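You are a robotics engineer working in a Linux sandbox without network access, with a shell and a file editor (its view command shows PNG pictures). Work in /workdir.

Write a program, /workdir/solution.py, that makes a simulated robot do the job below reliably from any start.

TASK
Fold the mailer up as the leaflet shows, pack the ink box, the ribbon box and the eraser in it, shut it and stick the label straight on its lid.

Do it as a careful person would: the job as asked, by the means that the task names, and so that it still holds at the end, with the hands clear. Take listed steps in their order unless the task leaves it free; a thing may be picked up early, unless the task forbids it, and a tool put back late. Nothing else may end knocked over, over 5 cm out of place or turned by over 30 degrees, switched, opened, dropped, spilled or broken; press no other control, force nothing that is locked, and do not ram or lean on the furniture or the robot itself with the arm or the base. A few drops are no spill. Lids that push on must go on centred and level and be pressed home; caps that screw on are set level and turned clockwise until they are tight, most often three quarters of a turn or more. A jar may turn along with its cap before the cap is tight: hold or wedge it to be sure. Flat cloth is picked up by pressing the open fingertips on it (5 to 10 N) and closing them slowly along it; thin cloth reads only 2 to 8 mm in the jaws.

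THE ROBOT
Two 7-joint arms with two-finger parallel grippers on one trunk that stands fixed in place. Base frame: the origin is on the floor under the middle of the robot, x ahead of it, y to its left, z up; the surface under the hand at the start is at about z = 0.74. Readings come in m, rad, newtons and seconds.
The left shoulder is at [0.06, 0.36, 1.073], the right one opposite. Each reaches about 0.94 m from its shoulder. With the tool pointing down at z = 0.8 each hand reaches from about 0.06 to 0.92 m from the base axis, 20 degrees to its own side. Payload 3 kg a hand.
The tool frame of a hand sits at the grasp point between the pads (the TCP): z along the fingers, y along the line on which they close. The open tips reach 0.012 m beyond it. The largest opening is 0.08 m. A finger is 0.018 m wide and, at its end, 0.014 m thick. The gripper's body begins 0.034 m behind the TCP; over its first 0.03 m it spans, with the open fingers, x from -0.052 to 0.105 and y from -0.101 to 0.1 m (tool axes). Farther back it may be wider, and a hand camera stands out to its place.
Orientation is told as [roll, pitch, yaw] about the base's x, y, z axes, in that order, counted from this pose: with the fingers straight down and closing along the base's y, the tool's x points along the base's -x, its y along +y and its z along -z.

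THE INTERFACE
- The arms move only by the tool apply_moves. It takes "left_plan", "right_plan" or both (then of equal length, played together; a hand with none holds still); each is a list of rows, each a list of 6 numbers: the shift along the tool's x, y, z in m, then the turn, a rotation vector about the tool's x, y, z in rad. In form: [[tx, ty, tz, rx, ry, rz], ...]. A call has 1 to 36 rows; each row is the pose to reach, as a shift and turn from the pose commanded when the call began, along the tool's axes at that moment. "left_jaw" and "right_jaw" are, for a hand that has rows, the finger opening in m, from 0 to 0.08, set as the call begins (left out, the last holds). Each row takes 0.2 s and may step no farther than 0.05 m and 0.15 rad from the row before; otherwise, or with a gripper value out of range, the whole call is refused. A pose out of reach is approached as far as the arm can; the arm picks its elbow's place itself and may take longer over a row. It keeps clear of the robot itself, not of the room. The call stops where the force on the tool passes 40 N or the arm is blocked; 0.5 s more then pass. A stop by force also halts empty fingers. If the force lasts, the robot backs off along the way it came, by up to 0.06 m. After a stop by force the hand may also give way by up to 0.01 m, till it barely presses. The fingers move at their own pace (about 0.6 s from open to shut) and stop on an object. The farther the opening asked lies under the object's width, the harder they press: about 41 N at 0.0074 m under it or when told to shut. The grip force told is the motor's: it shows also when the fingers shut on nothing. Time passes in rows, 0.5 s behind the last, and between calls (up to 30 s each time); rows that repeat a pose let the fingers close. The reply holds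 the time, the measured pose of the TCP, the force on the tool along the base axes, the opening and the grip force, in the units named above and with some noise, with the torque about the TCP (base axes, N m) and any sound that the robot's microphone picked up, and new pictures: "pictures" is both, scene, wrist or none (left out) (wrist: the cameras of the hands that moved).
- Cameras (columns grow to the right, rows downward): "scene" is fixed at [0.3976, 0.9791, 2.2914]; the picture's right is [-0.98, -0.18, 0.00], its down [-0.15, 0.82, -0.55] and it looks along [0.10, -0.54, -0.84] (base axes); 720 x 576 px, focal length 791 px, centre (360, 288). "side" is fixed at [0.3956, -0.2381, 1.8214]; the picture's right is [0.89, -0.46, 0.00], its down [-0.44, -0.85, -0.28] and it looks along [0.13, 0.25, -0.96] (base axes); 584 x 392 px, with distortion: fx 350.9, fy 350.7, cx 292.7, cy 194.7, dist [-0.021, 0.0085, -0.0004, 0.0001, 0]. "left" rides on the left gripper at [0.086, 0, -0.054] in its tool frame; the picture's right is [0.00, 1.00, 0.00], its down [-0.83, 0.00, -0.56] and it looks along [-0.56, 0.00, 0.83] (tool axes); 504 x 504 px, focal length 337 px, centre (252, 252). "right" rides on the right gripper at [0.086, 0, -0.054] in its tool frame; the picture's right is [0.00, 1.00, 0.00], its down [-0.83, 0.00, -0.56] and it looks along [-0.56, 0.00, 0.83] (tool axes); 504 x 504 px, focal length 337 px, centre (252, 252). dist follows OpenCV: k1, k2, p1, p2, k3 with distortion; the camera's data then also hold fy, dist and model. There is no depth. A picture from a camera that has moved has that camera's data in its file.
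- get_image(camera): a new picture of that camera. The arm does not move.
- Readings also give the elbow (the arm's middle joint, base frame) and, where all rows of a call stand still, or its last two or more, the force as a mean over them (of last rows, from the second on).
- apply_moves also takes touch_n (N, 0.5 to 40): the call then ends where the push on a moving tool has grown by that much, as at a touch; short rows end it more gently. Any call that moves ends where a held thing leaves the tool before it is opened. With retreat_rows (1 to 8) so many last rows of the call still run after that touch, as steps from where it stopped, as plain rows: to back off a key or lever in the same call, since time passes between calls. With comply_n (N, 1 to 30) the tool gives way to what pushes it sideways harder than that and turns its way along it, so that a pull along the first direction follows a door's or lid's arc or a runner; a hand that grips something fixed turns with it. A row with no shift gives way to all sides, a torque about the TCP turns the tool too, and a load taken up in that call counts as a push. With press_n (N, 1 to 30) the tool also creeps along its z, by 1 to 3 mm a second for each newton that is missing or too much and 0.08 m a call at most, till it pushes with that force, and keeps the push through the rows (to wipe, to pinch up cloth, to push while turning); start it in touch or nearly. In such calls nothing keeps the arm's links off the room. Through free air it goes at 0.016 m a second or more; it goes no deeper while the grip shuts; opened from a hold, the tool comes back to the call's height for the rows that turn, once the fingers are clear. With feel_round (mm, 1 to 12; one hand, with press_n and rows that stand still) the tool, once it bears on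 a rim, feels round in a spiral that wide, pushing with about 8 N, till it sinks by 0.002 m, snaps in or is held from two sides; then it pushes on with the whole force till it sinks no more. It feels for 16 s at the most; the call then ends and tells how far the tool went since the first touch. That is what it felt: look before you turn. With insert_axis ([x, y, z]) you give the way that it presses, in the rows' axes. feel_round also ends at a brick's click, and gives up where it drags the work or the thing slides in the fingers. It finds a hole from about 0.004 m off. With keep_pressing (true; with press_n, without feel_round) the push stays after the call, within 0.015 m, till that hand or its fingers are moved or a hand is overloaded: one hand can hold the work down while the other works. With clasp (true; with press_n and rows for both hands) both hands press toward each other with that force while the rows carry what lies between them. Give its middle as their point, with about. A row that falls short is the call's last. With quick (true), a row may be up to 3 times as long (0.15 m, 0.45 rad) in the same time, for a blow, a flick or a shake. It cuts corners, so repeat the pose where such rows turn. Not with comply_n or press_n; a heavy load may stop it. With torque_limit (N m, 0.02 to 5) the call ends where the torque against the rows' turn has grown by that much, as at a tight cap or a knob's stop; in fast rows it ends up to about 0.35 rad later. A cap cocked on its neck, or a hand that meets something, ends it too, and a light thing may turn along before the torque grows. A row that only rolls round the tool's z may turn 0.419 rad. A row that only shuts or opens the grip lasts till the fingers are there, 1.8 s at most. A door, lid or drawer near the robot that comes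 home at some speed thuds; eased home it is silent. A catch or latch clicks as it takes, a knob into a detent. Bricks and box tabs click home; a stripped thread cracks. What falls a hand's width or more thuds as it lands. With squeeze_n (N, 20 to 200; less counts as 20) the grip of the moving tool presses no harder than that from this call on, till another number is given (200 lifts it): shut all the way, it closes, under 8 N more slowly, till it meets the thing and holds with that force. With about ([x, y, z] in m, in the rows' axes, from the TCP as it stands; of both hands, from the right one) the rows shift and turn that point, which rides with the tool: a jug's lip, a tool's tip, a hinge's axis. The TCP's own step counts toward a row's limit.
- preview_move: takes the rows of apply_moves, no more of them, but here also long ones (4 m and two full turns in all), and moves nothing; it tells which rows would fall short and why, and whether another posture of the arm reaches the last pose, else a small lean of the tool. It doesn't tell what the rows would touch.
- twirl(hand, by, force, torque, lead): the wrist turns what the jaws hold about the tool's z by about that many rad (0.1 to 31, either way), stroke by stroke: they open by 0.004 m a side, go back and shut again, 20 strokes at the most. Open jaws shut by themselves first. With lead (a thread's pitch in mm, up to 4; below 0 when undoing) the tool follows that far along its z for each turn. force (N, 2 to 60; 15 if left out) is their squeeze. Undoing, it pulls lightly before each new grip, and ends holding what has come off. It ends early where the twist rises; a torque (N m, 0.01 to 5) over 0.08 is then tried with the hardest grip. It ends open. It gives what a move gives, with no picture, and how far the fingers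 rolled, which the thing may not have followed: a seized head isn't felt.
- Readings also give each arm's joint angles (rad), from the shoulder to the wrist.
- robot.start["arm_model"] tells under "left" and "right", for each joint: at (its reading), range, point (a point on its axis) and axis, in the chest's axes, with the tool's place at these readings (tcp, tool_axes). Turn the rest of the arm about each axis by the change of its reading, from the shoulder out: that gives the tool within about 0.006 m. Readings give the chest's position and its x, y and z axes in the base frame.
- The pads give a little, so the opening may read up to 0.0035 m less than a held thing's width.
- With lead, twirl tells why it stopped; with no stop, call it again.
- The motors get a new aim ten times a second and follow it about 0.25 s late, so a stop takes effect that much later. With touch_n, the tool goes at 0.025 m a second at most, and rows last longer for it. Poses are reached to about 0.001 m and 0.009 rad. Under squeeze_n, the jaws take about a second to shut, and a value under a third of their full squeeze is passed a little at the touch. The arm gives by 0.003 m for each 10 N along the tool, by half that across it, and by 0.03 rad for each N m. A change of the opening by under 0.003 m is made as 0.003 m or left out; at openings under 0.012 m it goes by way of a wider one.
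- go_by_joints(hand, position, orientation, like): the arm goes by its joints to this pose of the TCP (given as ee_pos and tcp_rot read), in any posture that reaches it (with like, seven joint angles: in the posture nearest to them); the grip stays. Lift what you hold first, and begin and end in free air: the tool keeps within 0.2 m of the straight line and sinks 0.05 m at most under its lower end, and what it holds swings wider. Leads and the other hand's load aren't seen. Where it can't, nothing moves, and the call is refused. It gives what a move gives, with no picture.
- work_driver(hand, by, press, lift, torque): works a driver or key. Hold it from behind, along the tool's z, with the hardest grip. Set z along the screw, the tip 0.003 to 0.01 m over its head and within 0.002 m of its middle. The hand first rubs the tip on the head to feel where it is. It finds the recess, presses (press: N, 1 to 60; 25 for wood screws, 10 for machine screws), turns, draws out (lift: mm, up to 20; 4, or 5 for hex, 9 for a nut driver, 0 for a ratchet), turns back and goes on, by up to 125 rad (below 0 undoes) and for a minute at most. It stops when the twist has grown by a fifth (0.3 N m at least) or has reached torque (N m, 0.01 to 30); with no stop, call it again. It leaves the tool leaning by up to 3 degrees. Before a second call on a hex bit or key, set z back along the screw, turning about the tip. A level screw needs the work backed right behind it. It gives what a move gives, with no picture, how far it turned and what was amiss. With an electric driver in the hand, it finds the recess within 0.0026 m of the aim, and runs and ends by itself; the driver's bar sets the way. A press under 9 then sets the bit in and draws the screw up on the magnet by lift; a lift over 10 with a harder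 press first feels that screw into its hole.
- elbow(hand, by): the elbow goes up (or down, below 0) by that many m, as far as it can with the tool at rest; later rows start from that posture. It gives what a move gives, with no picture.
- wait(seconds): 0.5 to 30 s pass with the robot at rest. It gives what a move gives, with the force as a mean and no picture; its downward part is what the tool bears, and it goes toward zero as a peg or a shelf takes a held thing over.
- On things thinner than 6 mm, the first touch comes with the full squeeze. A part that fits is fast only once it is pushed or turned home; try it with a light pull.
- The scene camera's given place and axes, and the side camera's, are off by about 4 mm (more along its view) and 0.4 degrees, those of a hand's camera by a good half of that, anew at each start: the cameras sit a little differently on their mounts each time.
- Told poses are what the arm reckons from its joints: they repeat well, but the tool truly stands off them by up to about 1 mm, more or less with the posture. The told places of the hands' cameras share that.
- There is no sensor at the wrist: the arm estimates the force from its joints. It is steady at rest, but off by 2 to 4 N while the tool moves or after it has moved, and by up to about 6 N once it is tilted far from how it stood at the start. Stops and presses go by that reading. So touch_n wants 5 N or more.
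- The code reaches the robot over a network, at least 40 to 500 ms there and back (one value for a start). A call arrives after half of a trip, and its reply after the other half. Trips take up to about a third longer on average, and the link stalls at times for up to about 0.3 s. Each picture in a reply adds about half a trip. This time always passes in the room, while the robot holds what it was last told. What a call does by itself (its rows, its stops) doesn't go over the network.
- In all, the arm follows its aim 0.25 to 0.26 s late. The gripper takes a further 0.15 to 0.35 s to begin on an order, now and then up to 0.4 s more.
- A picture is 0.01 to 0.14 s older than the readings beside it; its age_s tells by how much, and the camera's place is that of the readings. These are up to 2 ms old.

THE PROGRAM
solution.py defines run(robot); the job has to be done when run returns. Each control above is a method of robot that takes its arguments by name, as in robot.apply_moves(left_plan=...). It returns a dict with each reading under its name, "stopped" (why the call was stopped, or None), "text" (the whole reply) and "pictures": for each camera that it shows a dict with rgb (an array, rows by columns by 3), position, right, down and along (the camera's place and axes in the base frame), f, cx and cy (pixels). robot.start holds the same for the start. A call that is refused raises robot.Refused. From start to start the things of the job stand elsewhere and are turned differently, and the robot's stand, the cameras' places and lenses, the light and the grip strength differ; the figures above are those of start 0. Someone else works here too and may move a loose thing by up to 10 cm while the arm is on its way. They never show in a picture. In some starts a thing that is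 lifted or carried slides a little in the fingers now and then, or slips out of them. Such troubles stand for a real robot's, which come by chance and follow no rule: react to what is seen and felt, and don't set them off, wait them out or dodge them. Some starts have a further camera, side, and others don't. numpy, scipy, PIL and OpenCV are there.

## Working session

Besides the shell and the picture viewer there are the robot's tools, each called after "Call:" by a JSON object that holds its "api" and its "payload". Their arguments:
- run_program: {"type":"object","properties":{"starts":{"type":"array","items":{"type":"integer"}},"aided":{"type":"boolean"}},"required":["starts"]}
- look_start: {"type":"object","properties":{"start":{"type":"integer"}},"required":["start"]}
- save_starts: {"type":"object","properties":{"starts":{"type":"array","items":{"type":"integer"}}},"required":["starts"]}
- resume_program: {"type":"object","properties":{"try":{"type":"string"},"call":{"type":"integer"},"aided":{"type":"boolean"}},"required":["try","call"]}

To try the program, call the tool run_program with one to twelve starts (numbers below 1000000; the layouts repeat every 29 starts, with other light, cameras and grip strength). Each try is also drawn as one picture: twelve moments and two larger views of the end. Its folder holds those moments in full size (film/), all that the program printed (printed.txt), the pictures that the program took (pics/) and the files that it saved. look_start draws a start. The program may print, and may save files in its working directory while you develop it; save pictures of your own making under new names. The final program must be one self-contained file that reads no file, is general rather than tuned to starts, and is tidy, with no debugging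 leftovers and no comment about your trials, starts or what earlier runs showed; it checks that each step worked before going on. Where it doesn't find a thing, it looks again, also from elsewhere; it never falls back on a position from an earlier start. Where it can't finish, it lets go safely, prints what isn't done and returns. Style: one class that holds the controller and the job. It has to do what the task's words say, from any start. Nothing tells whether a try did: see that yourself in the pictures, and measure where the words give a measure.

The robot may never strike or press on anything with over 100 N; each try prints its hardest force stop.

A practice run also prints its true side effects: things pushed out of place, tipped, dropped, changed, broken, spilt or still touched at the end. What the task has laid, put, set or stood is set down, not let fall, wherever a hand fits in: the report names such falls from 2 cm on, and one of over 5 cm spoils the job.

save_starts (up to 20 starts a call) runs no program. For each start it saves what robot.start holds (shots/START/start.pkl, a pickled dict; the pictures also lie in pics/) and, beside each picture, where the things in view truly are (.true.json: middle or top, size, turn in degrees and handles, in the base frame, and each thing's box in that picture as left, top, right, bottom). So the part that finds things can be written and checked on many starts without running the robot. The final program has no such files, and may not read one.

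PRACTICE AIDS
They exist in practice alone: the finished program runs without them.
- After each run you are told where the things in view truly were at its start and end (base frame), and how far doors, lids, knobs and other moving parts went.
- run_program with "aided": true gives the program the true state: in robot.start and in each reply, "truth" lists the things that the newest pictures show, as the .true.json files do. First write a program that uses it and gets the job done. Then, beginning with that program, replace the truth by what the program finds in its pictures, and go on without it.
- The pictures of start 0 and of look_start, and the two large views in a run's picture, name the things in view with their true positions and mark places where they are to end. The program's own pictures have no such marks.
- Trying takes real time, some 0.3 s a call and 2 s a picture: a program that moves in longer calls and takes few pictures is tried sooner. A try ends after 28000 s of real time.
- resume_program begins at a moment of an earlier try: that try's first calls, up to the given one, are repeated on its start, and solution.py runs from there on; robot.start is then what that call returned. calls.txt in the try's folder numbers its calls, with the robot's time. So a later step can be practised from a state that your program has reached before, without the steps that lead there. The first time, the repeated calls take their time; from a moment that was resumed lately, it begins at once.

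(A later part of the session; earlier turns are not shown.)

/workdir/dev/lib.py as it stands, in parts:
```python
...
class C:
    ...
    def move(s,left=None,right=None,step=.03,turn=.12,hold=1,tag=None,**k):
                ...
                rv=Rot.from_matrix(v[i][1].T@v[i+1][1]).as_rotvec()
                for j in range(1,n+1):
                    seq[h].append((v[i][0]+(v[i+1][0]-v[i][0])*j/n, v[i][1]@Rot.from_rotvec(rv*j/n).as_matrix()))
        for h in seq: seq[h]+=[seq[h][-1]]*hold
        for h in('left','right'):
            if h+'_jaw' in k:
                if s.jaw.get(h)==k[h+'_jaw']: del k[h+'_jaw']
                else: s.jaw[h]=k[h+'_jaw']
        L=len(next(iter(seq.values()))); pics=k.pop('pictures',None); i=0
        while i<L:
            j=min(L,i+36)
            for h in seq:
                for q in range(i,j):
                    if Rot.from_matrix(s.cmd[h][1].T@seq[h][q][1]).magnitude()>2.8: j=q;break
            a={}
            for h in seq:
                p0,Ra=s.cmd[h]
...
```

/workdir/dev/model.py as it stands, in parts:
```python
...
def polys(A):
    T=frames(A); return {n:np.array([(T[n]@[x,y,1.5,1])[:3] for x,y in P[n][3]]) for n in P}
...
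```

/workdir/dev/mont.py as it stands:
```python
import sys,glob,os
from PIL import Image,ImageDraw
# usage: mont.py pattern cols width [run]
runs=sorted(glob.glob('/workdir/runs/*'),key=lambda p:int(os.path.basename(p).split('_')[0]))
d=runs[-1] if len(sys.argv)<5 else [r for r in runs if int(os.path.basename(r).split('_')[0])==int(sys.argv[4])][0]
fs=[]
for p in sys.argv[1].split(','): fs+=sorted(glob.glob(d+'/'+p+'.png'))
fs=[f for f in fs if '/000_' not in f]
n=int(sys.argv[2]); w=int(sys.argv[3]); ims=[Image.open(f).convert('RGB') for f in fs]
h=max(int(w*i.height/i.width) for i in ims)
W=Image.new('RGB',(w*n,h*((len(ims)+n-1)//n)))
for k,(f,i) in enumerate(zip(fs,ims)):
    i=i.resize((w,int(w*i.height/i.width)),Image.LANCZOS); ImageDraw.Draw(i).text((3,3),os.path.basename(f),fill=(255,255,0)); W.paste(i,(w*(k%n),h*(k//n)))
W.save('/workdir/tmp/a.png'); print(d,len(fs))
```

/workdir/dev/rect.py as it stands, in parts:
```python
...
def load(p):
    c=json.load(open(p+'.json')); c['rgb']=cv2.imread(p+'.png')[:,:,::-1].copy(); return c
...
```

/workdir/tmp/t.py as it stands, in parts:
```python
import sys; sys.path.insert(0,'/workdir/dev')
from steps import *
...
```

Call:
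{"api": "resume_program", "payload": {"try": "075_start16", "call": 251, "aided": true}}

```text
start 16: the program ran to its end; ended at 598 s after 24 calls; force stops 0; side effects: none; picture: runs/077_start16/film.png
truly, at the start (base frame, m): mailer middle [0.454, -0.014, 0.741], turned -85.0 degrees; ink box middle [0.584, 0.256, 0.749], turned -146.0 degrees; mailer inside top [0.458, -0.014, 0.743], turned -85.0 degrees; ribbon box middle [0.611, 0.391, 0.748], turned 67.0 degrees; eraser middle [0.57, -0.343, 0.748], turned -16.0 degrees; label middle [0.652, -0.262, 0.799], turned -79.0 degrees; label feeder middle [0.689, -0.254, 0.775], turned -79.0 degrees; mailer right lid wing middle [0.621, -0.103, 0.741], turned to 0.0 degrees (shut 90.0, open 0.0); mailer right back ear middle [0.542, -0.12, 0.741], turned to 0.0 degrees (shut 90.0, open 0.0); mailer right inner wall middle [0.469, -0.198, 0.741], turned to -0.0 degrees (shut 90.0, open 0.0); mailer left lid wing middle [0.604, 0.101, 0.741], turned to 0.0 degrees (shut 90.0, open 0.0); mailer right wall top middle [0.467, -0.168, 0.741], turned to -0.0 degrees (shut 90.0, open 0.0); leaflet middle [0.882, -0.057, 0.873], turned -95.0 degrees; mailer left back ear middle [0.523, 0.104, 0.741], turned to 0.0 degrees (shut 90.0, open 0.0); mailer right outer wall middle [0.464, -0.136, 0.741], turned to -0.0 degrees (shut 90.0, open 0.0); mailer left inner wall middle [0.439, 0.17, 0.741], turned to -0.0 degrees (shut 90.0, open 0.0)
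truly, at the end (base frame, m): mailer middle [0.46, 0.084, 0.741], turned -82.0 degrees; ink box middle [0.584, 0.256, 0.749], turned -146.0 degrees; ribbon box middle [0.611, 0.391, 0.748], turned 67.0 degrees; eraser middle [0.57, -0.343, 0.748], turned -16.0 degrees; label middle [0.463, 0.065, 0.798], turned -81.0 degrees; mailer front wall middle [0.409, 0.077, 0.77], turned to 89.2 degrees (shut 90.0, open 0.0); mailer tuck flap middle [0.412, 0.077, 0.769], turned to 88.2 degrees (shut 90.0, open 0.0); mailer lid middle [0.46, 0.084, 0.796], turned to 91.4 degrees (shut 90.0, open 0.0); mailer right wall top middle [0.473, -0.005, 0.799], turned to 87.9 degrees (shut 90.0, open 0.0); mailer right front ear middle [0.444, -0.009, 0.769], turned to 89.4 degrees (shut 90.0, open 0.0); mailer right lid wing middle [0.473, 0.003, 0.776], turned to 88.9 degrees (shut 90.0, open 0.0); mailer right inner wall middle [0.472, -0.001, 0.771], turned to 91.4 degrees (shut 90.0, open 0.0); mailer back wall middle [0.51, 0.091, 0.77], turned to 91.2 degrees (shut 90.0, open 0.0); mailer right outer wall middle [0.473, -0.008, 0.77], turned to 89.5 degrees (shut 90.0, open 0.0); mailer left wall top middle [0.447, 0.174, 0.799], turned to 86.0 degrees (shut 90.0, open 0.0); mailer left lid wing middle [0.45, 0.161, 0.776], turned to 103.2 degrees (shut 90.0, open 0.0)
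truly, parts that move: mailer right lid wing turns from 90 (shut) to 0 (open) degrees: 0 at the start, 0 to 88.9 on the way, 88.9 at the end; mailer right back ear turns from 90 (shut) to 0 (open) degrees: 0 at the start, 0 to 0 on the way, 0 at the end; mailer right inner wall turns from 90 (shut) to 0 (open) degrees: -0 at the start, -0 to 91.4 on the way, 91.4 at the end; mailer left lid wing turns from 90 (shut) to 0 (open) degrees: 0 at the start, 0 to 103.3 on the way, 103.2 at the end; mailer right wall top turns from 90 (shut) to 0 (open) degrees: -0 at the start, -0 to 88.1 on the way, 87.9 at the end; mailer left back ear turns from 90 (shut) to 0 (open) degrees: 0 at the start, 0 to 0 on the way, 0 at the end; mailer right outer wall turns from 90 (shut) to 0 (open) degrees: -0 at the start, -0 to 89.5 on the way, 89.5 at the end; mailer left inner wall turns from 90 (shut) to 0 (open) degrees: -0 at the start, -0 to 93.2 on the way, 93.2 at the end
state 562.4 562.4
goj left [ 0.1  0.4  0.3  1.7  0.1  1.3 -2.6] err 0.3 567.5
[3] over [ 20  -3 114] [1.4 4.1 1.4] o0.4 (array([19., 13., 95.]), -81.0, 49, [0.06, 0.08, 0.0])  q 2.3 -2.0 0.9 0.6
[5] 107 [ 20  -3 106] [1.8 4.8 2.3] o0.4 (array([19., 14., 88.]), -81.0, 45, [0.06, 0.08, 0.0])  q 2.3 -2.0 0.9 0.6
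[6] 98 [20 -8 97] [2.2 5.  1.6] o0.4 (array([19., 13., 83.]), -81.0, 35, [0.06, 0.08, 0.0])  q 2.3 -2.0 1.0 0.6
[7] 86 [ 20 -15  85] [0.5 5.  1.2] o0.4 (array([19.,  8., 78.]), -81.0, 24, [0.06, 0.08, 0.0])  q 2.3 -2.0 1.0 0.7
[8] 75 [ 20 -21  74] [1.8 3.6 2.1] o0.4 (array([19.,  4., 72.]), -81.0, 9, [0.06, 0.08, 0.0])  q 2.3 -2.1 1.0 0.7
[9] 71 [ 20 -22  69] [2.3 3.2 2.6] o0.4 (array([19.,  3., 70.]), -81.0, 1, [0.06, 0.08, 0.0])  q 2.3 -2.1 1.0 0.7
[12] press [20 28 65] [-1.7 -3.4  8. ] o19.9 (array([19.,  3., 69.]), -81.0, 3, [0.06, 0.08, 0.0])  q 1.9 0.1 1.1 -2.6
[14] open [ 20 -22  71] [1.8 2.6 1.7] o6.6 (array([19.,  2., 69.]), -81.0, 1, [0.06, 0.08, 0.0])  q 2.3 -2.1 1.0 0.7
[16] -28 [ 20 -28  76] [1.9 3.4 1.2] o6.6 (array([20.,  1., 68.]), -81.0, 1, [0.06, 0.08, 0.0])  q 2.3 -2.0 1.0 0.7
[18] -36 [ 20 -36  79] [2.  4.5 0.5] o6.6 (array([19., -2., 59.]), -81.0, 1, [0.06, 0.08, 0.0])  q 2.3 -2.0 1.0 0.7
[20] -46 [ 20 -46  82] [1.5 3.6 2. ] o6.6 (array([19., -2., 59.]), -81.0, 1, [0.06, 0.08, 0.0])  q 2.3 -2.0 1.0 0.7
[22] -70 [ 20 -70  99] [2.5 4.1 1.2] o6.6 (array([19., -2., 59.]), -81.0, 1, [0.06, 0.08, 0.0])  q 2.4 -2.0 1.0 0.7
[24] up [ 19 100 130] [ 1.6 -1.  -2.6] o19.9 (array([19., -2., 58.]), -81.0, 3, [0.06, 0.08, 0.0])  q 1.6 0.1 1.4 -2.6
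```

```bash
cd /workdir; python3 dev/mont.py 'pics/*left,pics/*right,pics/*scene' 5 380
```

```text
/workdir/runs/077_start16 10
```

View /workdir/tmp/a.png

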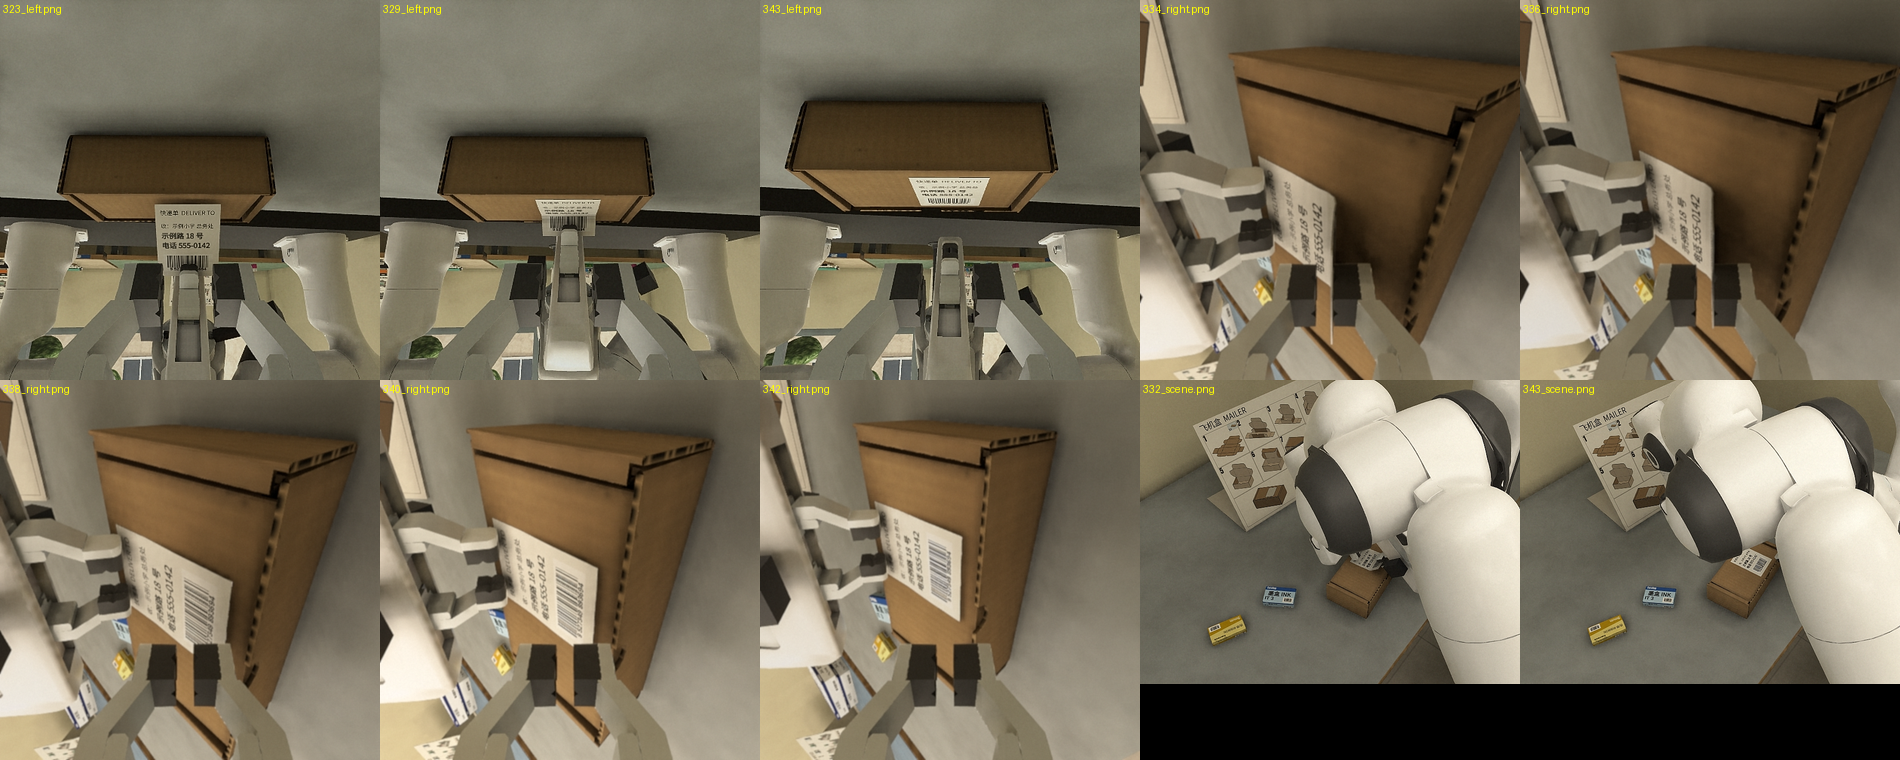

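```bash
cd /workdir
cat dev/model.py; cat dev/rect.py | head -30; cat > dev/layouts.py <<'E'
import json,glob,numpy as np,pickle
def truth(s):
    T={}
    for f in glob.glob(f'/workdir/shots/{s}/pics/*.true.json'):
        t=json.load(open(f))
        for o in (t if isinstance(t,list) else t.get('things',t)): T[o['name']]=o
    return T
if __name__=='__main__':
    for s in range(29):
        T=truth(s); f=lambda n:('%.2f %5.2f %4d'%(*T[n]['centre'][:2],T[n]['yaw']) if n in T else '      -        ')
        print('%2d'%s,'M',f('mailer'),'|F',f('label feeder'),'|Lf',f('leaflet'),'|i',f('ink box'),'|r',f('ribbon box'),'|e',f('eraser'),[n for n in T if not n.startswith('mailer') and n not in('label feeder','leaflet','ink box','ribbon box','eraser','label')])
    print(truth(16)['leaflet'])
E
python3 dev/layouts.py
```

```text
import numpy as np, cv2
from scipy.spatial.transform import Rotation as Rot
D=np.pi/180
def mir(p): return p+[(-x,y) for x,y in p[::-1]]
P={'base':(None,None,None,mir([(93.3,-51.5),(93.3,51.5)])),
 'F':('base',(0,-51.5),(0,-1),mir([(90,-51.5),(90,-107.5),(11,-107.5),(7,-99),(0,-96.5)])),
 'B':('base',(0,51.5),(0,1),mir([(90,51.5),(90,108.3)])),
 'lid':('B',(0,108.3),(0,1),mir([(82,108.3),(82,208)])),
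 'tuck':('lid',(0,208),(0,1),mir([(76.5,208),(76.5,236),(71,250),(56.5,256)]))}
for n,s in(('L',-1),('R',1)):
    ear=[(90,105),(113,103.5),(136,89),(136,58),(132.5,54),(90,54)]
    P[n+'fe']=('F',(s*90,0),(s,0),[(s*x,-y) for x,y in ear]); P[n+'be']=('B',(s*90,0),(s,0),[(s*x,y) for x,y in ear])
    P[n+'w']=('lid',(s*82,0),(s,0),[(s*x,y) for x,y in[(82,110.5),(100,117),(115,131),(128.5,153),(128.5,183),(82,199)]])
    q=lambda a,b,w0,w1:[(s*a,-w0),(s*b,-w1),(s*b,w1),(s*a,w0)]
    P[n+'o']=('base',(s*93.3,0),(s,0),q(93.3,150.4,52.5,52.5)); P[n+'t']=(n+'o',(s*150.4,0),(s,0),q(150.4,157.1,50,50)); P[n+'i']=(n+'t',(s*157.1,0),(s,0),q(157.1,210,48.5,45))
def frames(A):
    T={}
    for n,(par,hp,out,poly) in P.items():
        if par is None: T[n]=np.eye(4); continue
        ax=np.cross([*out,0],[0,0,1]); R=Rot.from_rotvec(ax*A.get(n,0)*D).as_matrix(); p=np.array([*hp,1.5])
        M=np.eye(4); M[:3,:3]=R; M[:3,3]=p-R@p; T[n]=T[par]@M
    return T
def pt(A,n,x,y,z=1.5): return (frames(A)[n]@[x,y,z,1])[:3]
def polys(A):
    T=frames(A); return {n:np.array([(T[n]@[x,y,1.5,1])[:3] for x,y in P[n][3]]) for n in P}
def hand(tip,R,op):
    "boxes in tool frame relative to the tip (z negative = up)"
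    o=op/2; B={'palm':(-25,25,-101,101,-113,-47),'hous':(-52,-25,-18,18,-99,-59),'cam':(72,105,-17,17,-88,-52),'l7':(-42,42,-42,42,-260,-113)}
    for s in(1,-1):
        B['tip%d'%s]=(-9,9,*sorted((s*o,s*(o+14))),-18,0); B['fin%d'%s]=(-10,10,*sorted((s*o,s*(o+22))),-47,-18)
    return {k:(np.array(tip,float),R,np.array(v,float).reshape(3,2)) for k,v in B.items()}
def corners(b):
    t,R,v=b; return np.array([t+R@[x,y,z] for x in v[0] for y in v[1] for z in v[2]])
def bdist(b,pts):
    t,R,v=b; q=(pts-t)@R; d=np.maximum(v[:,0]-q,q-v[:,1])
    return (np.linalg.norm(np.maximum(d,0),axis=1)+np.minimum(d.max(1),0)).min()
def samp(poly,n=9):
    c=poly.mean(0); E=np.concatenate([np.linspace(a,b,max(2,int(np.linalg.norm(a-b)/4))) for a,b in zip(poly,np.roll(poly,1,0))])
    return np.concatenate([c+(E-c)*f for f in np.linspace(.1,1,n)])
def bsamp(b):
    t,R,v=b; g=np.stack(np.meshgrid(*[np.linspace(*w,max(2,int((w[1]-w[0])/8))) for w in v]),-1).reshape(-1,3); return t+g@R.T
def near(A,hands,lim=4):
    out=[]; S={n:samp(p) for n,p in polys(A).items()}
    for hn,Hh in hands.items():
        for k,b in Hh.items():
            z=corners(b)[:,2].min()
            if z<lim and k[:3]!='tip': out.append(f'{hn}.{k}-table{z:.0f}')
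            for n,s in S.items():
                d=bdist(b,s)-1.5
                if d<lim: out.append(f'{hn}.{k}-{n}:{d:.0f}')
    if len(hands)==2:
        a,b=hands.values()
        d=min((bdist(x,bsamp(y)),k,l) for k,x in a.items() for l,y in b.items())
        if d[0]<12: out.append('HH %.0f %s %s'%d)
    return out
def draw(A,hands,views=((0,0),(-90,0),(-50,35)),S=1.0,W=400,Hh=300):
    ims=[]
    for az,el in views:
        v=np.array([np.cos(az*D)*np.cos(el*D),np.sin(az*D)*np.cos(el*D),np.sin(el*D)]); r=np.array([-np.sin(az*D),np.cos(az*D),0]); u=np.cross(v,r)
        im=np.full((Hh,W,3),255,np.uint8); c=np.array([0,40,90]); F=[]
        for n,p in polys(A).items(): F.append((p,(90,150,200)))
        for hn,h in hands.items():
            for b in h.values():
                C=corners(b)
                for f in((0,1,3,2),(4,5,7,6),(0,1,5,4),(2,3,7,6),(0,2,6,4),(1,3,7,5)): F.append((C[list(f)],(230,200,200) if hn[0]=='l' else (200,230,200)))
        for p,col in sorted(F,key=lambda f:f[0].mean(0)@v):
            q=np.int32(np.c_[W/2+S*(p-c)@r,Hh/2-S*(p-c)@u]); cv2.fillPoly(im,[q],col); cv2.polylines(im,[q],True,(0,0,0))
        for n,p in polys(A).items(): cv2.polylines(im,[np.int32(np.c_[W/2+S*(p-c)@r,Hh/2-S*(p-c)@u])],True,(0,0,160))
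        ims.append(im)
    return np.hstack(ims)
import numpy as np, cv2, json, sys
def load(p):
    c=json.load(open(p+'.json')); c['rgb']=cv2.imread(p+'.png')[:,:,::-1].copy(); return c
def proj(c,P):
    d=P-np.array(c['position']); z=d@np.array(c['along'])
    return np.stack([c['cx']+c['f']*(d@np.array(c['right']))/z, c['cy']+c['f']*(d@np.array(c['down']))/z],-1)
def rect(c,o,yaw,x0,x1,y0,y1,s,z=0.743):
    a=np.radians(yaw); X,Y=np.meshgrid(np.arange(x0,x1,1/s),np.arange(y1,y0,-1/s))
    P=np.stack([o[0]+(X*np.cos(a)-Y*np.sin(a))/1000,o[1]+(X*np.sin(a)+Y*np.cos(a))/1000,0*X+z],-1)
    uv=proj(c,P).astype(np.float32)-0.5
    return cv2.remap(c['rgb'],uv[...,0],uv[...,1],cv2.INTER_CUBIC)
if __name__=='__main__':
    c=load('runs/003_start0/pics/005_left')
    s=3.5; im=rect(c,(0.450,-0.005),-80.3,-230,230,-120,270,s)
    for x in range(-220,230,20):
        cv2.line(im,(int((x+230)*s),0),(int((x+230)*s),2000),(0,0,255) if x%100 else (255,0,0),1); cv2.putText(im,str(x),(int((x+230)*s),12),0,.4,(255,255,255))
    for y in range(-100,270,20):
        cv2.line(im,(0,int((270-y)*s)),(2000,int((270-y)*s)),(0,0,255) if y%100 else (255,0,0),1); cv2.putText(im,str(y),(0,int((270-y)*s)),0,.4,(255,255,255))
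    cv2.imwrite('tmp/a.png',im[:,:,::-1])
 0 M 0.45 -0.01  -80 |F 0.67 -0.29 -115 |Lf       -         |i 0.53  0.40  -47 |r 0.71  0.15 -104 |e 0.53 -0.41  136 []
 1 M 0.39 -0.03  -96 |F 0.56 -0.28 -121 |Lf       -         |i 0.60  0.28  -81 |r 0.39  0.29  144 |e 0.39 -0.31  104 []
 2 M 0.48  0.05   28 |F 0.41 -0.29  -88 |Lf       -         |i 0.42  0.41  -11 |r 0.55  0.34   27 |e 0.31 -0.22 -180 []
 3 M 0.56  0.04  -76 |F       -         |Lf       -         |i 0.47  0.30 -122 |r 0.59  0.36  146 |e 0.47 -0.36 -115 []
 4 M 0.41 -0.05   19 |F 0.42 -0.36  -82 |Lf       -         |i 0.36  0.31  -81 |r 0.54  0.19  159 |e 0.34 -0.25  -28 []
 5 M 0.34  0.10  -89 |F 0.59 -0.16  -73 |Lf 0.78  0.03  -88 |i 0.60  0.30  147 |r 0.45  0.39  -24 |e 0.38 -0.29   -8 []
 6 M 0.47 -0.05  -80 |F 0.52 -0.36 -122 |Lf       -         |i 0.68  0.28  176 |r 0.64  0.17 -150 |e 0.39 -0.41 -149 []
 7 M 0.36  0.06 -100 |F       -         |Lf 0.83 -0.10  -77 |i 0.33  0.32   30 |r 0.57  0.29 -138 |e 0.33 -0.27  105 []
 8 M 0.50 -0.03   10 |F 0.66 -0.22  -61 |Lf       -         |i 0.37  0.26 -153 |r 0.60  0.25   99 |e 0.40 -0.20  -88 []
 9 M 0.42  0.10 -119 |F 0.58 -0.30  -92 |Lf       -         |i 0.37  0.34  -69 |r 0.67  0.22  102 |e 0.40 -0.31 -136 []
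10 M 0.55  0.08  171 |F 0.73 -0.22 -120 |Lf       -         |i 0.40  0.27  -20 |r 0.54  0.28  -94 |e 0.42 -0.37   63 []
11 M 0.53 -0.02   81 |F 0.73 -0.30 -116 |Lf       -         |i 0.43  0.27  -32 |r 0.55  0.26 -162 |e 0.48 -0.30 -165 []
12 M 0.55  0.06   76 |F 0.53 -0.28  -63 |Lf       -         |i 0.44  0.41  161 |r 0.49  0.31 -142 |e 0.40 -0.23  -19 []
13 M 0.44  0.01 -114 |F 0.58 -0.34 -121 |Lf       -         |i 0.41  0.34 -128 |r 0.63  0.24  126 |e 0.56 -0.21   24 []
14 M 0.49  0.11  155 |F 0.58 -0.21 -124 |Lf       -         |i 0.53  0.39   -8 |r 0.37  0.34   57 |e 0.43 -0.22   18 []
15 M 0.64 -0.08  -13 |F 0.72 -0.31 -111 |Lf       -         |i 0.47  0.26  158 |r 0.47  0.09 -119 |e 0.55 -0.28   77 []
16 M 0.45 -0.01  -85 |F 0.69 -0.25  -79 |Lf 0.88 -0.06  -95 |i 0.58  0.26 -146 |r 0.61  0.39   67 |e 0.57 -0.34  -16 []
17 M 0.51  0.06 -177 |F 0.57 -0.31  -90 |Lf       -         |i 0.39  0.25   12 |r 0.54  0.37  109 |e 0.38 -0.30   40 []
18 M 0.45 -0.08  -54 |F 0.57 -0.39  -76 |Lf       -         |i 0.52  0.30  -77 |r 0.59  0.18  103 |e 0.36 -0.42  -57 []
19 M 0.51 -0.15 -111 |F 0.68 -0.42  -75 |Lf       -         |i 0.47  0.30  147 |r 0.42  0.11  -18 |e 0.51 -0.45 -138 []
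20 M 0.68  0.07   75 |F 0.54 -0.30  -57 |Lf       -         |i 0.43  0.38 -138 |r 0.68  0.36  106 |e 0.42 -0.15  -71 []
21 M 0.46 -0.05  -19 |F 0.52 -0.41  -74 |Lf       -         |i 0.43  0.29 -175 |r 0.60  0.25  -90 |e 0.61 -0.28   -3 []
22 M 0.47 -0.06  -82 |F 0.41 -0.41  -88 |Lf       -         |i 0.33  0.28   89 |r 0.52  0.22  -14 |e 0.29 -0.27 -151 []
23 M 0.48  0.02  -17 |F 0.58 -0.20 -108 |Lf       -         |i 0.53  0.38   -5 |r 0.39  0.36  154 |e 0.43 -0.19   58 []
24 M 0.35 -0.11  -74 |F 0.55 -0.30  -70 |Lf       -         |i 0.37  0.19   75 |r 0.52  0.14  113 |e 0.24 -0.31   71 []
25 M 0.55 -0.06  163 |F 0.62 -0.35  -55 |Lf       -         |i 0.45  0.16  -66 |r 0.54  0.20   79 |e 0.40 -0.31  125 []
26 M 0.33  0.09 -101 |F 0.56 -0.17  -93 |Lf       -         |i 0.45  0.40   92 |r 0.62  0.31 -163 |e 0.34 -0.24  115 []
27 M 0.41  0.07 -140 |F 0.52 -0.25 -107 |Lf       -         |i 0.43  0.34   23 |r 0.60  0.35  -35 |e 0.30 -0.21   48 []
28 M 0.46  0.00 -123 |F 0.60 -0.28 -122 |Lf       -         |i 0.40  0.28  -74 |r 0.54  0.27   31 |e 0.40 -0.28  147 []
{'name': 'leaflet', 'centre': [0.882, -0.057, 0.873], 'size': [0.42, 0.193, 0.265], 'yaw': -95.0, 'tilt': 0, 'foot_top_z': [0.74, 1.005], 'box': [0, 246, 196, 504]}
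```

```bash
cd /workdir; cat > dev/tops.py <<'E'
import sys; sys.path.insert(0,'/workdir/dev')
from layouts import *; import cv2,model
def proj(c,P):
    d=P-np.array(c['position']); z=d@np.array(c['along']); x=d@np.array(c['right'])/z; y=d@np.array(c['down'])/z
    if 'dist' in c:
        k1,k2,p1,p2,k3=c['dist'][:5]; r=x*x+y*y; g=1+k1*r+k2*r*r+k3*r**3; x,y=x*g+2*p1*x*y+p2*(r+2*x*x),y*g+p1*(r+2*y*y)+2*p2*x*y
    uv=np.stack([c['cx']+c['f']*x,c['cy']+c.get('fy',c['f'])*y],-1); uv[z<=0]=-9; return uv
s=.0042; X,Y=np.meshgrid(np.arange(1.12,.1,-s),np.arange(.66,-.66,-s),indexing='ij'); P=np.stack([X,Y,0*X+.74],-1)
px=lambda p:np.int32(np.c_[(.66-p[:,1])/s,(1.12-p[:,0])/s]); ims=[]
for k in range(29):
    S=pickle.load(open(f'/workdir/shots/{k}/start.pkl','rb')); im=np.zeros((*X.shape,3),np.uint8)
    for n in('left','right','side','scene'):
        if n in S['pictures']:
            c=S['pictures'][n]; uv=proj(c,P).astype(np.float32); r=cv2.remap(c['rgb'],uv[...,0],uv[...,1],cv2.INTER_AREA); m=r.sum(2)>0; im[m]=r[m]
    T=truth(k); m=T['mailer']; a=np.radians(m['yaw']); R=np.array([[np.cos(a),-np.sin(a)],[np.sin(a),np.cos(a)]])
    for p in model.polys({}).values(): cv2.polylines(im,[px(p[:,:2]/1000@R.T+m['centre'][:2])],True,(255,0,0))
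    for n,col in(('label feeder',(0,0,0)),('label',(255,255,255)),('ink box',(0,0,255)),('ribbon box',(255,255,0)),('eraser',(255,0,255))):
        if n in T:
            m=T[n]; a=np.radians(m['yaw']); R=np.array([[np.cos(a),-np.sin(a)],[np.sin(a),np.cos(a)]]); cv2.polylines(im,[px(np.array([[1,1],[1,-1],[-1,-1],[-1,1]])*m['size'][:2]/2@R.T+m['centre'][:2])],True,col)
    for x in(.2,.4,.6,.8,1.): cv2.line(im,(0,int((1.12-x)/s)),(12,int((1.12-x)/s)),(0,255,0))
    cv2.putText(im,str(k),(15,15),0,.55,(0,255,0),2); ims.append(im)
ims.append(0*im); cv2.imwrite('/workdir/tmp/a.png',np.vstack([np.hstack(ims[i:i+6]) for i in range(0,30,6)])[:,:,::-1])
E
python3 dev/tops.py
```

```text
(no output)
```

View /workdir/tmp/a.png

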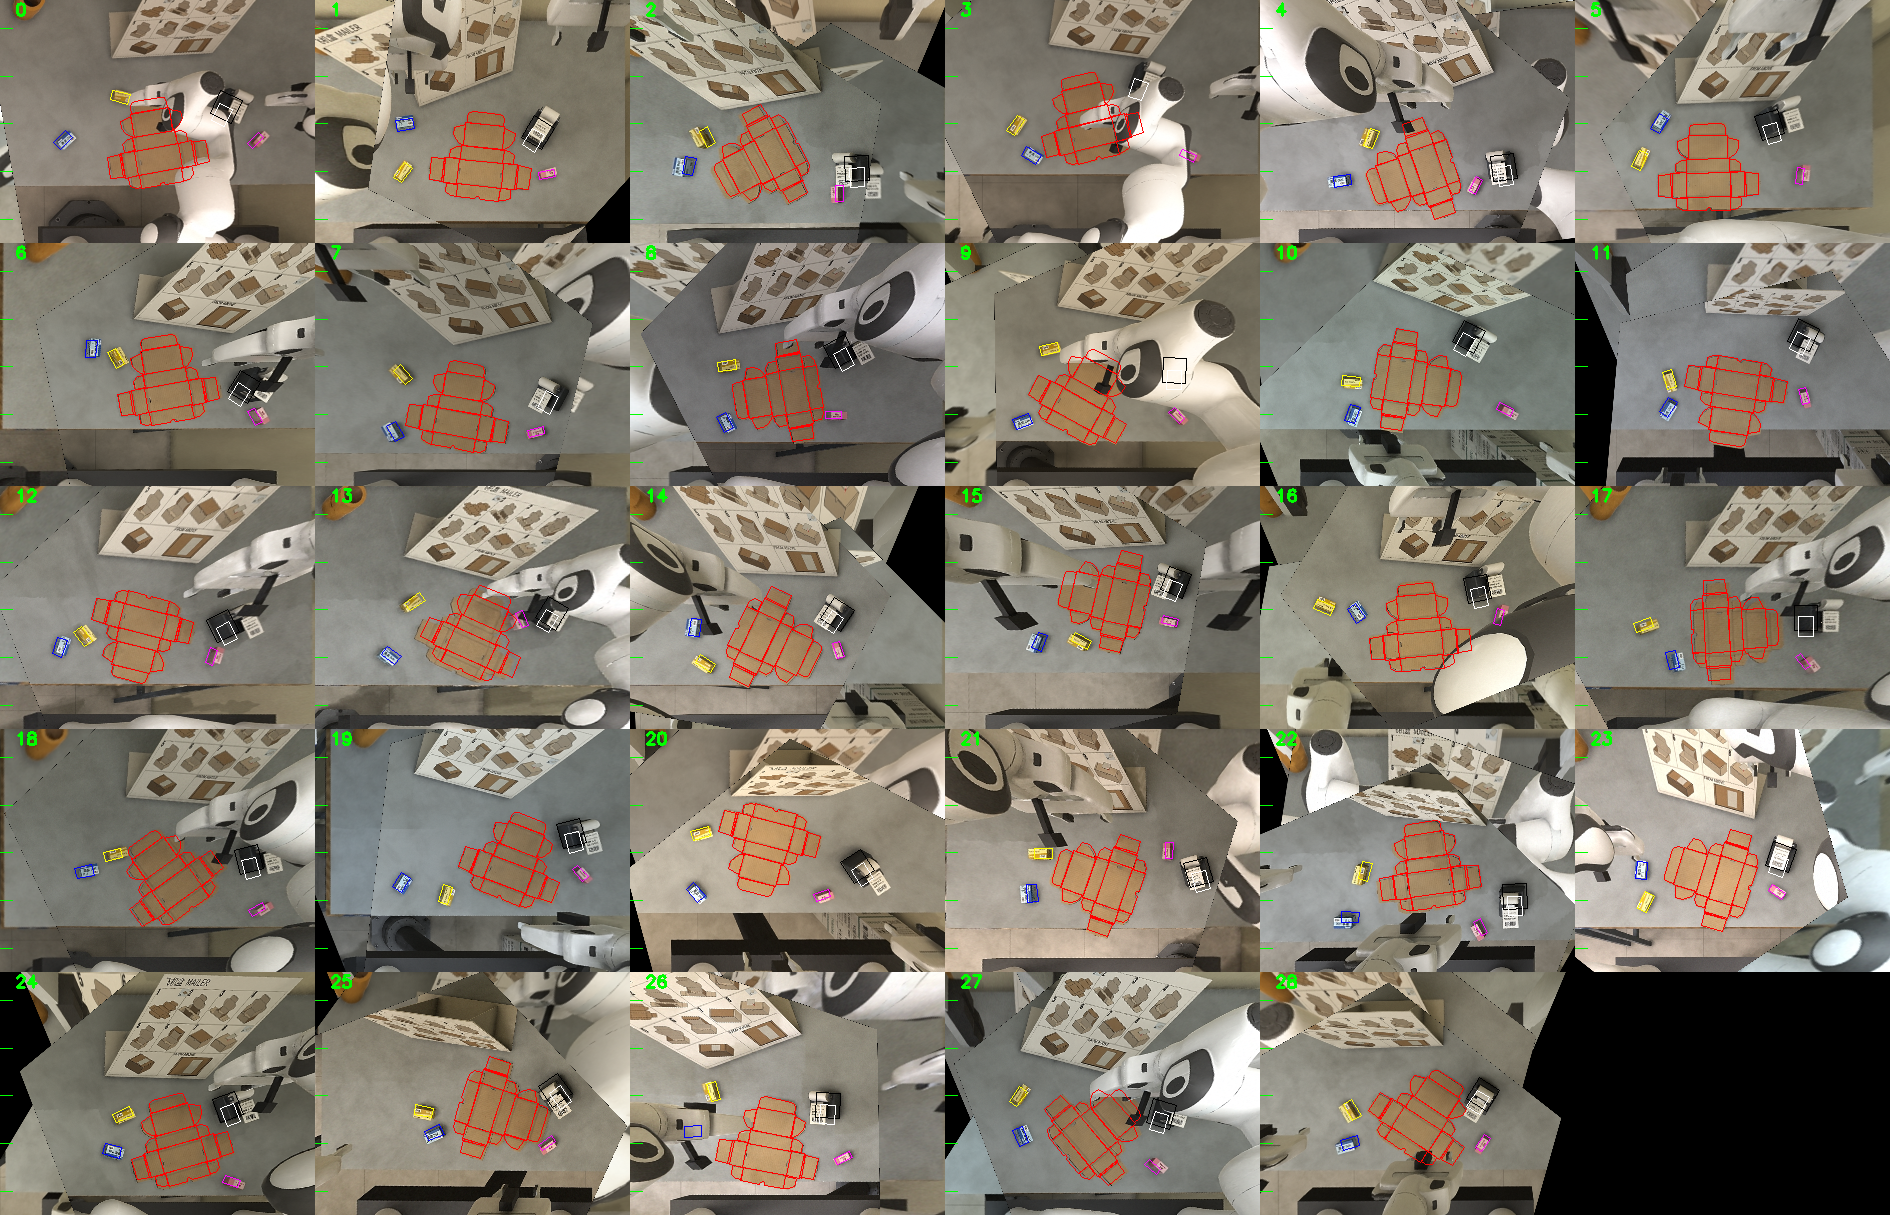

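```bash
cd /workdir; for r in 055 056 057; do echo == $r; cut -c1-150 runs/${r}_*/printed.txt | sed 's/ q .*//' | head -24; done; python3 - <<'E'
import sys; sys.path.insert(0,'dev')
from layouts import *
S={}
for s in range(29):
    for n,o in truth(s).items():
        if 'size' in o and n in('mailer','ink box','ribbon box','eraser','label','label feeder','leaflet'): S.setdefault(n,set()).add((tuple(o['size']),tuple(o['foot_top_z'])))
print(S)
E
```

```text
== 055
[2] drag [ 73 -18  25] [ 7 -1 21] M(-1,3,1 y-84 t0) B=59 F=92 Lbe=74 Lfe=76 Lo=1 Rbe=90 Rfe=92 Ri=119 Ro=90 Rt=13 
[3] open [ 72 -18  25] [ 6 -1 21] M(-2,3,1 y-84 t0) B=59 F=92 Lbe=74 Lfe=76 Lo=1 Rbe=90 Rfe=92 Ri=119 Ro=90 Rt=13 
[4] drag [ 70 -17  25] [ 6 -1 20] M(-3,4,1 y-84 t0) B=59 F=91 Lbe=74 Lfe=76 Rbe=91 Rfe=97 Ri=119 Ro=91 Rt=12 
[6] free [ 70 -17  25] [ 5 -1 20] M(-4,4,1 y-84 t0) B=59 F=90 Lbe=74 Lfe=76 Rbe=91 Rfe=100 Ri=120 Ro=91 Rt=12 
[8] B [-84  70  39] [ 3  2 -3] M(-4,3,1 y-84 t0) B=81 F=89 Lbe=74 Rbe=92 Rfe=99 Ri=121 Ro=91 Rt=11 lid=18 
[-85.  70.  46.]
[9] B [-84  67  39] [ 1  2 -2] M(-5,3,1 y-84 t0) B=84 F=89 Lbe=74 Rbe=93 Rfe=95 Ri=121 Ro=91 Rt=11 lid=18 
[10] 60.5 10 [ 72 -17  22] [ 6 -2 20] M(-9,2,1 y-83 t0) B=84 F=88 Lbe=74 Rbe=93 Rfe=96 Ri=123 Ro=91 Rt=20 lid=18 
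[11] 59 0 [ 70 -17  16] [ 2  1 11] M(-14,1,1 y-83 t0) B=83 F=83 Lbe=74 Rbe=92 Rfe=92 Ri=77 Ro=91 Rt=84 lid=14 
[12] 57.5 0 [ 67 -18  16] [ 5 -1 14] M(-16,1,1 y-83 t0) B=83 F=83 Lbe=74 Rbe=93 Rfe=92 Ri=77 Ro=91 Rt=86 lid=14 
[13] 56 0 [ 65 -18  16] [ 6 -1 17] M(-17,1,1 y-83 t0) B=83 F=83 Lbe=74 Rbe=93 Rfe=92 Ri=76 Ro=91 Rt=86 lid=14 
[14] 54 0 [ 64 -17  16] [ 8 -3 22] M(-17,1,1 y-83 t0) B=83 F=83 Lbe=74 Rbe=93 Rfe=92 Ri=75 Ro=91 Rt=87 lid=14 
[15] back [ 65 -17  16] [ 2 -2 21] M(-17,1,1 y-83 t0) B=84 F=84 Lbe=74 Rbe=91 Rfe=91 Ri=73 Ro=90 Rt=89 lid=14 
[16] 30 29.6 [ 65 -17  16] [ 1 -2 21] M(-17,1,1 y-83 t0) B=84 F=84 Lbe=74 Rbe=91 Rfe=91 Ri=72 Ro=90 Rt=89 lid=14 
[17] 22 23.8 [ 65 -17  16] [ 2  0 20] M(-17,1,1 y-83 t0) B=84 F=84 Lbe=74 Rbe=89 Rfe=89 Ri=72 Ro=89 Rt=90 lid=14 
[18] 16 22.6 [ 66 -17  16] [ 5 -2 21] M(-18,1,1 y-83 t0) B=84 F=84 Lbe=74 Rbe=89 Rfe=89 Ri=74 Ro=89 Rt=90 lid=14 
[19] 12 22.6 [ 66 -17  16] [ 5 -2 21] M(-18,1,1 y-83 t0) B=84 F=84 Lbe=74 Rbe=89 Rfe=89 Ri=74 Ro=89 Rt=89 lid=14 
[20] 6 22.6 [ 66 -17  16] [ 5 -2 21] M(-18,1,1 y-83 t0) B=84 F=84 Lbe=74 Rbe=89 Rfe=89 Ri=74 Ro=89 Rt=89 lid=14 
[]
[21] open [ 67 -20  23] [ 1  0 -1] M(-14,-1,2 y-83 t1) B=80 F=80 Lbe=74 Rbe=89 Rfe=89 Ri=88 Ro=88 Rt=67 lid=14 
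== 056
[2] drag [ 73 -18  25] [ 7 -1 21] M(-1,3,1 y-84 t0) B=59 F=92 Lbe=74 Lfe=76 Lo=1 Rbe=90 Rfe=92 Ri=119 Ro=90 Rt=13 
[3] open [ 72 -18  25] [ 6 -1 21] M(-2,3,1 y-84 t0) B=59 F=92 Lbe=74 Lfe=76 Lo=1 Rbe=90 Rfe=92 Ri=119 Ro=90 Rt=13 
[4] drag [ 70 -17  25] [ 6 -1 20] M(-3,4,1 y-84 t0) B=59 F=91 Lbe=74 Lfe=76 Rbe=91 Rfe=97 Ri=119 Ro=91 Rt=12 
[6] free [ 70 -17  25] [ 5 -1 20] M(-4,4,1 y-84 t0) B=59 F=90 Lbe=74 Lfe=76 Rbe=91 Rfe=100 Ri=120 Ro=91 Rt=12 
[8] B [-84  70  39] [ 3  2 -3] M(-4,3,1 y-84 t0) B=81 F=89 Lbe=74 Rbe=92 Rfe=99 Ri=121 Ro=91 Rt=11 lid=18 
[-85.  70.  46.]
[9] B [-84  67  39] [ 1  2 -2] M(-5,3,1 y-84 t0) B=84 F=89 Lbe=74 Rbe=93 Rfe=95 Ri=121 Ro=91 Rt=11 lid=18 
[10] 61.5 16 38 37.8 [ 70 -17  23] [ 5 -2 17] M(-7,2,1 y-83 t0) B=85 F=78 Lbe=74 Rbe=96 Rfe=92 Ri=129 Ro=91 Rt=12 lid=17 
(left the tool)
[12] 61.5 11 30 30.4 [ 71 -17  22] [ 2 -2 18] M(-8,1,1 y-83 t0) B=83 F=78 Lbe=74 Rbe=90 Rfe=90 Ri=129 Ro=90 Rt=20 lid=17 
[13] 61.5 6 22 23.4 [ 74 -17  21] [ 3  0 17] M(-9,2,2 y-83 t1) B=83 F=78 Lbe=74 Rbe=90 Rfe=90 Ri=125 Ro=90 Rt=34 lid=17 
[14] 61.5 2 16 17.5 [ 76 -17  20] [ 1 -2 16] M(-10,2,3 y-84 t1) B=84 F=78 Lbe=74 Rbe=90 Rfe=90 Ri=123 Ro=90 Rt=44 lid=14 
[15] 61 0 12 15.6 [ 77 -18  20] [ 1  1 16] M(-10,2,3 y-84 t1) B=84 F=78 Lbe=74 Rbe=90 Rfe=90 Ri=123 Ro=90 Rt=47 lid=14 
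[16] 58 0 12 15.2 [ 77 -17  20] [ 3 -3 24] M(-10,2,3 y-84 t1) B=84 F=78 Lbe=74 Rbe=90 Rfe=90 Ri=123 Ro=90 Rt=48 lid=14 
[17] 55 0 12 15.2 [ 77 -17  20] [ 3 -3 31] M(-10,2,4 y-84 t1) B=84 F=78 Lbe=74 Rbe=90 Rfe=90 Ri=122 Ro=90 Rt=49 lid=14 
[18] 55 0 8 12.1 [ 78 -17  19] [ 6 -5 30] M(-11,3,3 y-84 t1) B=84 F=79 Lbe=74 Rbe=90 Rfe=90 Ri=122 Ro=90 Rt=53 lid=14 
[]
[19] open [ 77 -20  23] [0 0 0] M(-4,-2,1 y-81 t0) B=78 F=78 Lbe=74 Rbe=89 Rfe=89 Ri=116 Ro=90 Rt=37 lid=14 
== 057
[2] drag [ 73 -17  25] [ 9 -2 21] M(-1,3,1 y-84 t0) B=59 F=92 Lbe=74 Lfe=76 Lo=1 Rbe=90 Rfe=92 Ri=119 Ro=90 Rt=12 
[3] open [ 72 -18  25] [ 6 -2 21] M(-2,3,1 y-84 t0) B=59 F=92 Lbe=74 Lfe=76 Lo=1 Rbe=90 Rfe=93 Ri=119 Ro=90 Rt=12 
[4] drag [ 70 -18  25] [ 5 -3 19] M(-4,3,1 y-84 t0) B=59 F=92 Lbe=74 Lfe=76 Rbe=91 Rfe=96 Ri=121 Ro=91 Rt=11 
[6] free [ 70 -18  25] [ 5 -3 19] M(-4,3,1 y-84 t0) B=59 F=91 Lbe=74 Lfe=76 Rbe=91 Rfe=98 Ri=121 Ro=91 Rt=11 
[8] B [-84  70  40] [ 3  2 -2] M(-5,3,1 y-84 t0) B=81 F=90 Lbe=74 Rbe=93 Rfe=100 Ri=121 Ro=91 Rt=11 lid=18 
[-85.  70.  46.]
[9] B [-84  67  39] [ 2  2 -2] M(-5,3,1 y-84 t0) B=84 F=89 Lbe=74 Rbe=93 Rfe=97 Ri=121 Ro=91 Rt=11 lid=18 
[10] flip [ 68 -17  16] [ 5  1 22] M(-13,2,1 y-83 t0) B=84 F=84 Lbe=74 Rbe=91 Rfe=91 Ri=74 Ro=91 Rt=88 lid=14 
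[11] 61 0 24 23.8 [ 68 -19  16] [-1  3  6] M(-15,1,1 y-83 t0) B=83 F=83 Lbe=74 Rbe=90 Rfe=90 Ri=76 Ro=90 Rt=87 lid=14 
[12] 64 0 16 17.5 [ 71 -20  17] [-2  0  2] M(-16,1,1 y-84 t0) B=83 F=82 Lbe=74 Rbe=89 Rfe=89 Ri=93 Ro=89 Rt=77 lid=14 
(left the tool)
[14] 66 0 12 10.9 [ 72 -20  19] [-2  1  0] M(-16,1,2 y-84 t0) B=82 F=81 Lbe=74 Rbe=90 Rfe=90 Ri=108 Ro=90 Rt=69 lid=14 
[15] 66 0 8 9.4 [ 72 -20  19] [-2  1  0] M(-18,-0,2 y-84 t0) B=83 F=81 Lbe=74 Rbe=90 Rfe=90 Ri=111 Ro=90 Rt=69 lid=14 
[16] 62 0 8 9.4 [ 72 -20  18] [-1 -2  8] M(-17,1,1 y-84 t0) B=83 F=81 Lbe=74 Rbe=90 Rfe=90 Ri=111 Ro=90 Rt=69 lid=14 
[17] 58 0 8 9.4 [ 72 -19  18] [ 1 -5 18] M(-17,1,2 y-84 t0) B=83 F=82 Lbe=74 Rbe=90 Rfe=90 Ri=109 Ro=90 Rt=71 lid=14 
[18] 54 0 8 9.7 [ 72 -19  17] [ 3 -4 24] M(-18,1,2 y-84 t0) B=83 F=82 Lbe=74 Rbe=90 Rfe=90 Ri=103 Ro=90 Rt=76 lid=14 
[19] 51 0 8 9.7 [ 72 -18  16] [ 2 -6 29] M(-18,2,2 y-84 t0) B=86 F=82 Lbe=74 Rbe=90 Rfe=90 Ri=98 Ro=90 Rt=83 lid=12  heard: click
['heard: click']
[20] open [ 72 -20  23] [-1  0 -1] M(-15,4,2 y-81 t0) B=87 F=88 Lbe=74 Rbe=89 Rfe=89 Ri=98 Ro=90 Rt=82 lid=12 
{'mailer': {((0.186, 0.103, 0.003), (0.74, 0.743))}, 'ink box': {((0.072, 0.044, 0.018), (0.74, 0.758))}, 'ribbon box': {((0.076, 0.04, 0.017), (0.74, 0.757))}, 'eraser': {((0.066, 0.03, 0.017), (0.74, 0.757))}, 'label': {((0.06, 0.08, 0.0), (0.799, 0.8))}, 'label feeder': {((0.1, 0.105, 0.071), (0.74, 0.811))}, 'leaflet': {((0.42, 0.193, 0.265), (0.74, 1.005))}}
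```

```bash
cd /workdir
cat > dev/cols.py <<'E'
import sys; sys.path.insert(0,'/workdir/dev')
from layouts import *; import cv2
ims=[]
for k in range(0,29,2):
    S=pickle.load(open(f'/workdir/shots/{k}/start.pkl','rb'))
    for n in('left','right'): ims.append(cv2.resize(S['pictures'][n]['rgb'],(190,190),interpolation=cv2.INTER_AREA))
cv2.imwrite('/workdir/tmp/a.png',np.vstack([np.hstack(ims[i:i+10]) for i in range(0,30,10)])[:,:,::-1])
P=np.array([[*pickle.load(open(f'/workdir/shots/{k}/start.pkl','rb'))[h+'_ee_pos']] for k in range(29) for h in('left','right')]).reshape(29,6)
print(P.min(0),P.max(0)); print([round(pickle.load(open(f'/workdir/shots/{k}/start.pkl','rb'))['pictures']['left']['f']) for k in range(29)]); print({k:v for k,v in S['pictures']['left'].items() if k!='rgb'})
E
python3 dev/cols.py
```

```text
[ 0.4067  0.0545  0.9753  0.4539 -0.4089  0.9716] [ 0.6481  0.361   1.0807  0.6721 -0.0525  1.08  ]
[337, 337, 337, 337, 337, 337, 337, 337, 337, 337, 337, 337, 337, 337, 337, 337, 337, 337, 337, 337, 337, 337, 337, 337, 337, 337, 337, 337, 337]
{'position': array([0.5307, 0.2461, 1.0499]), 'right': array([-0.0015,  1.    ,  0.0017]), 'down': array([8.267e-01, 2.000e-04, 5.627e-01]), 'along': array([ 0.5627,  0.0022, -0.8267]), 'f': 337.1, 'cx': 252.0, 'cy': 252.0, 'age_s': 0.05}
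```

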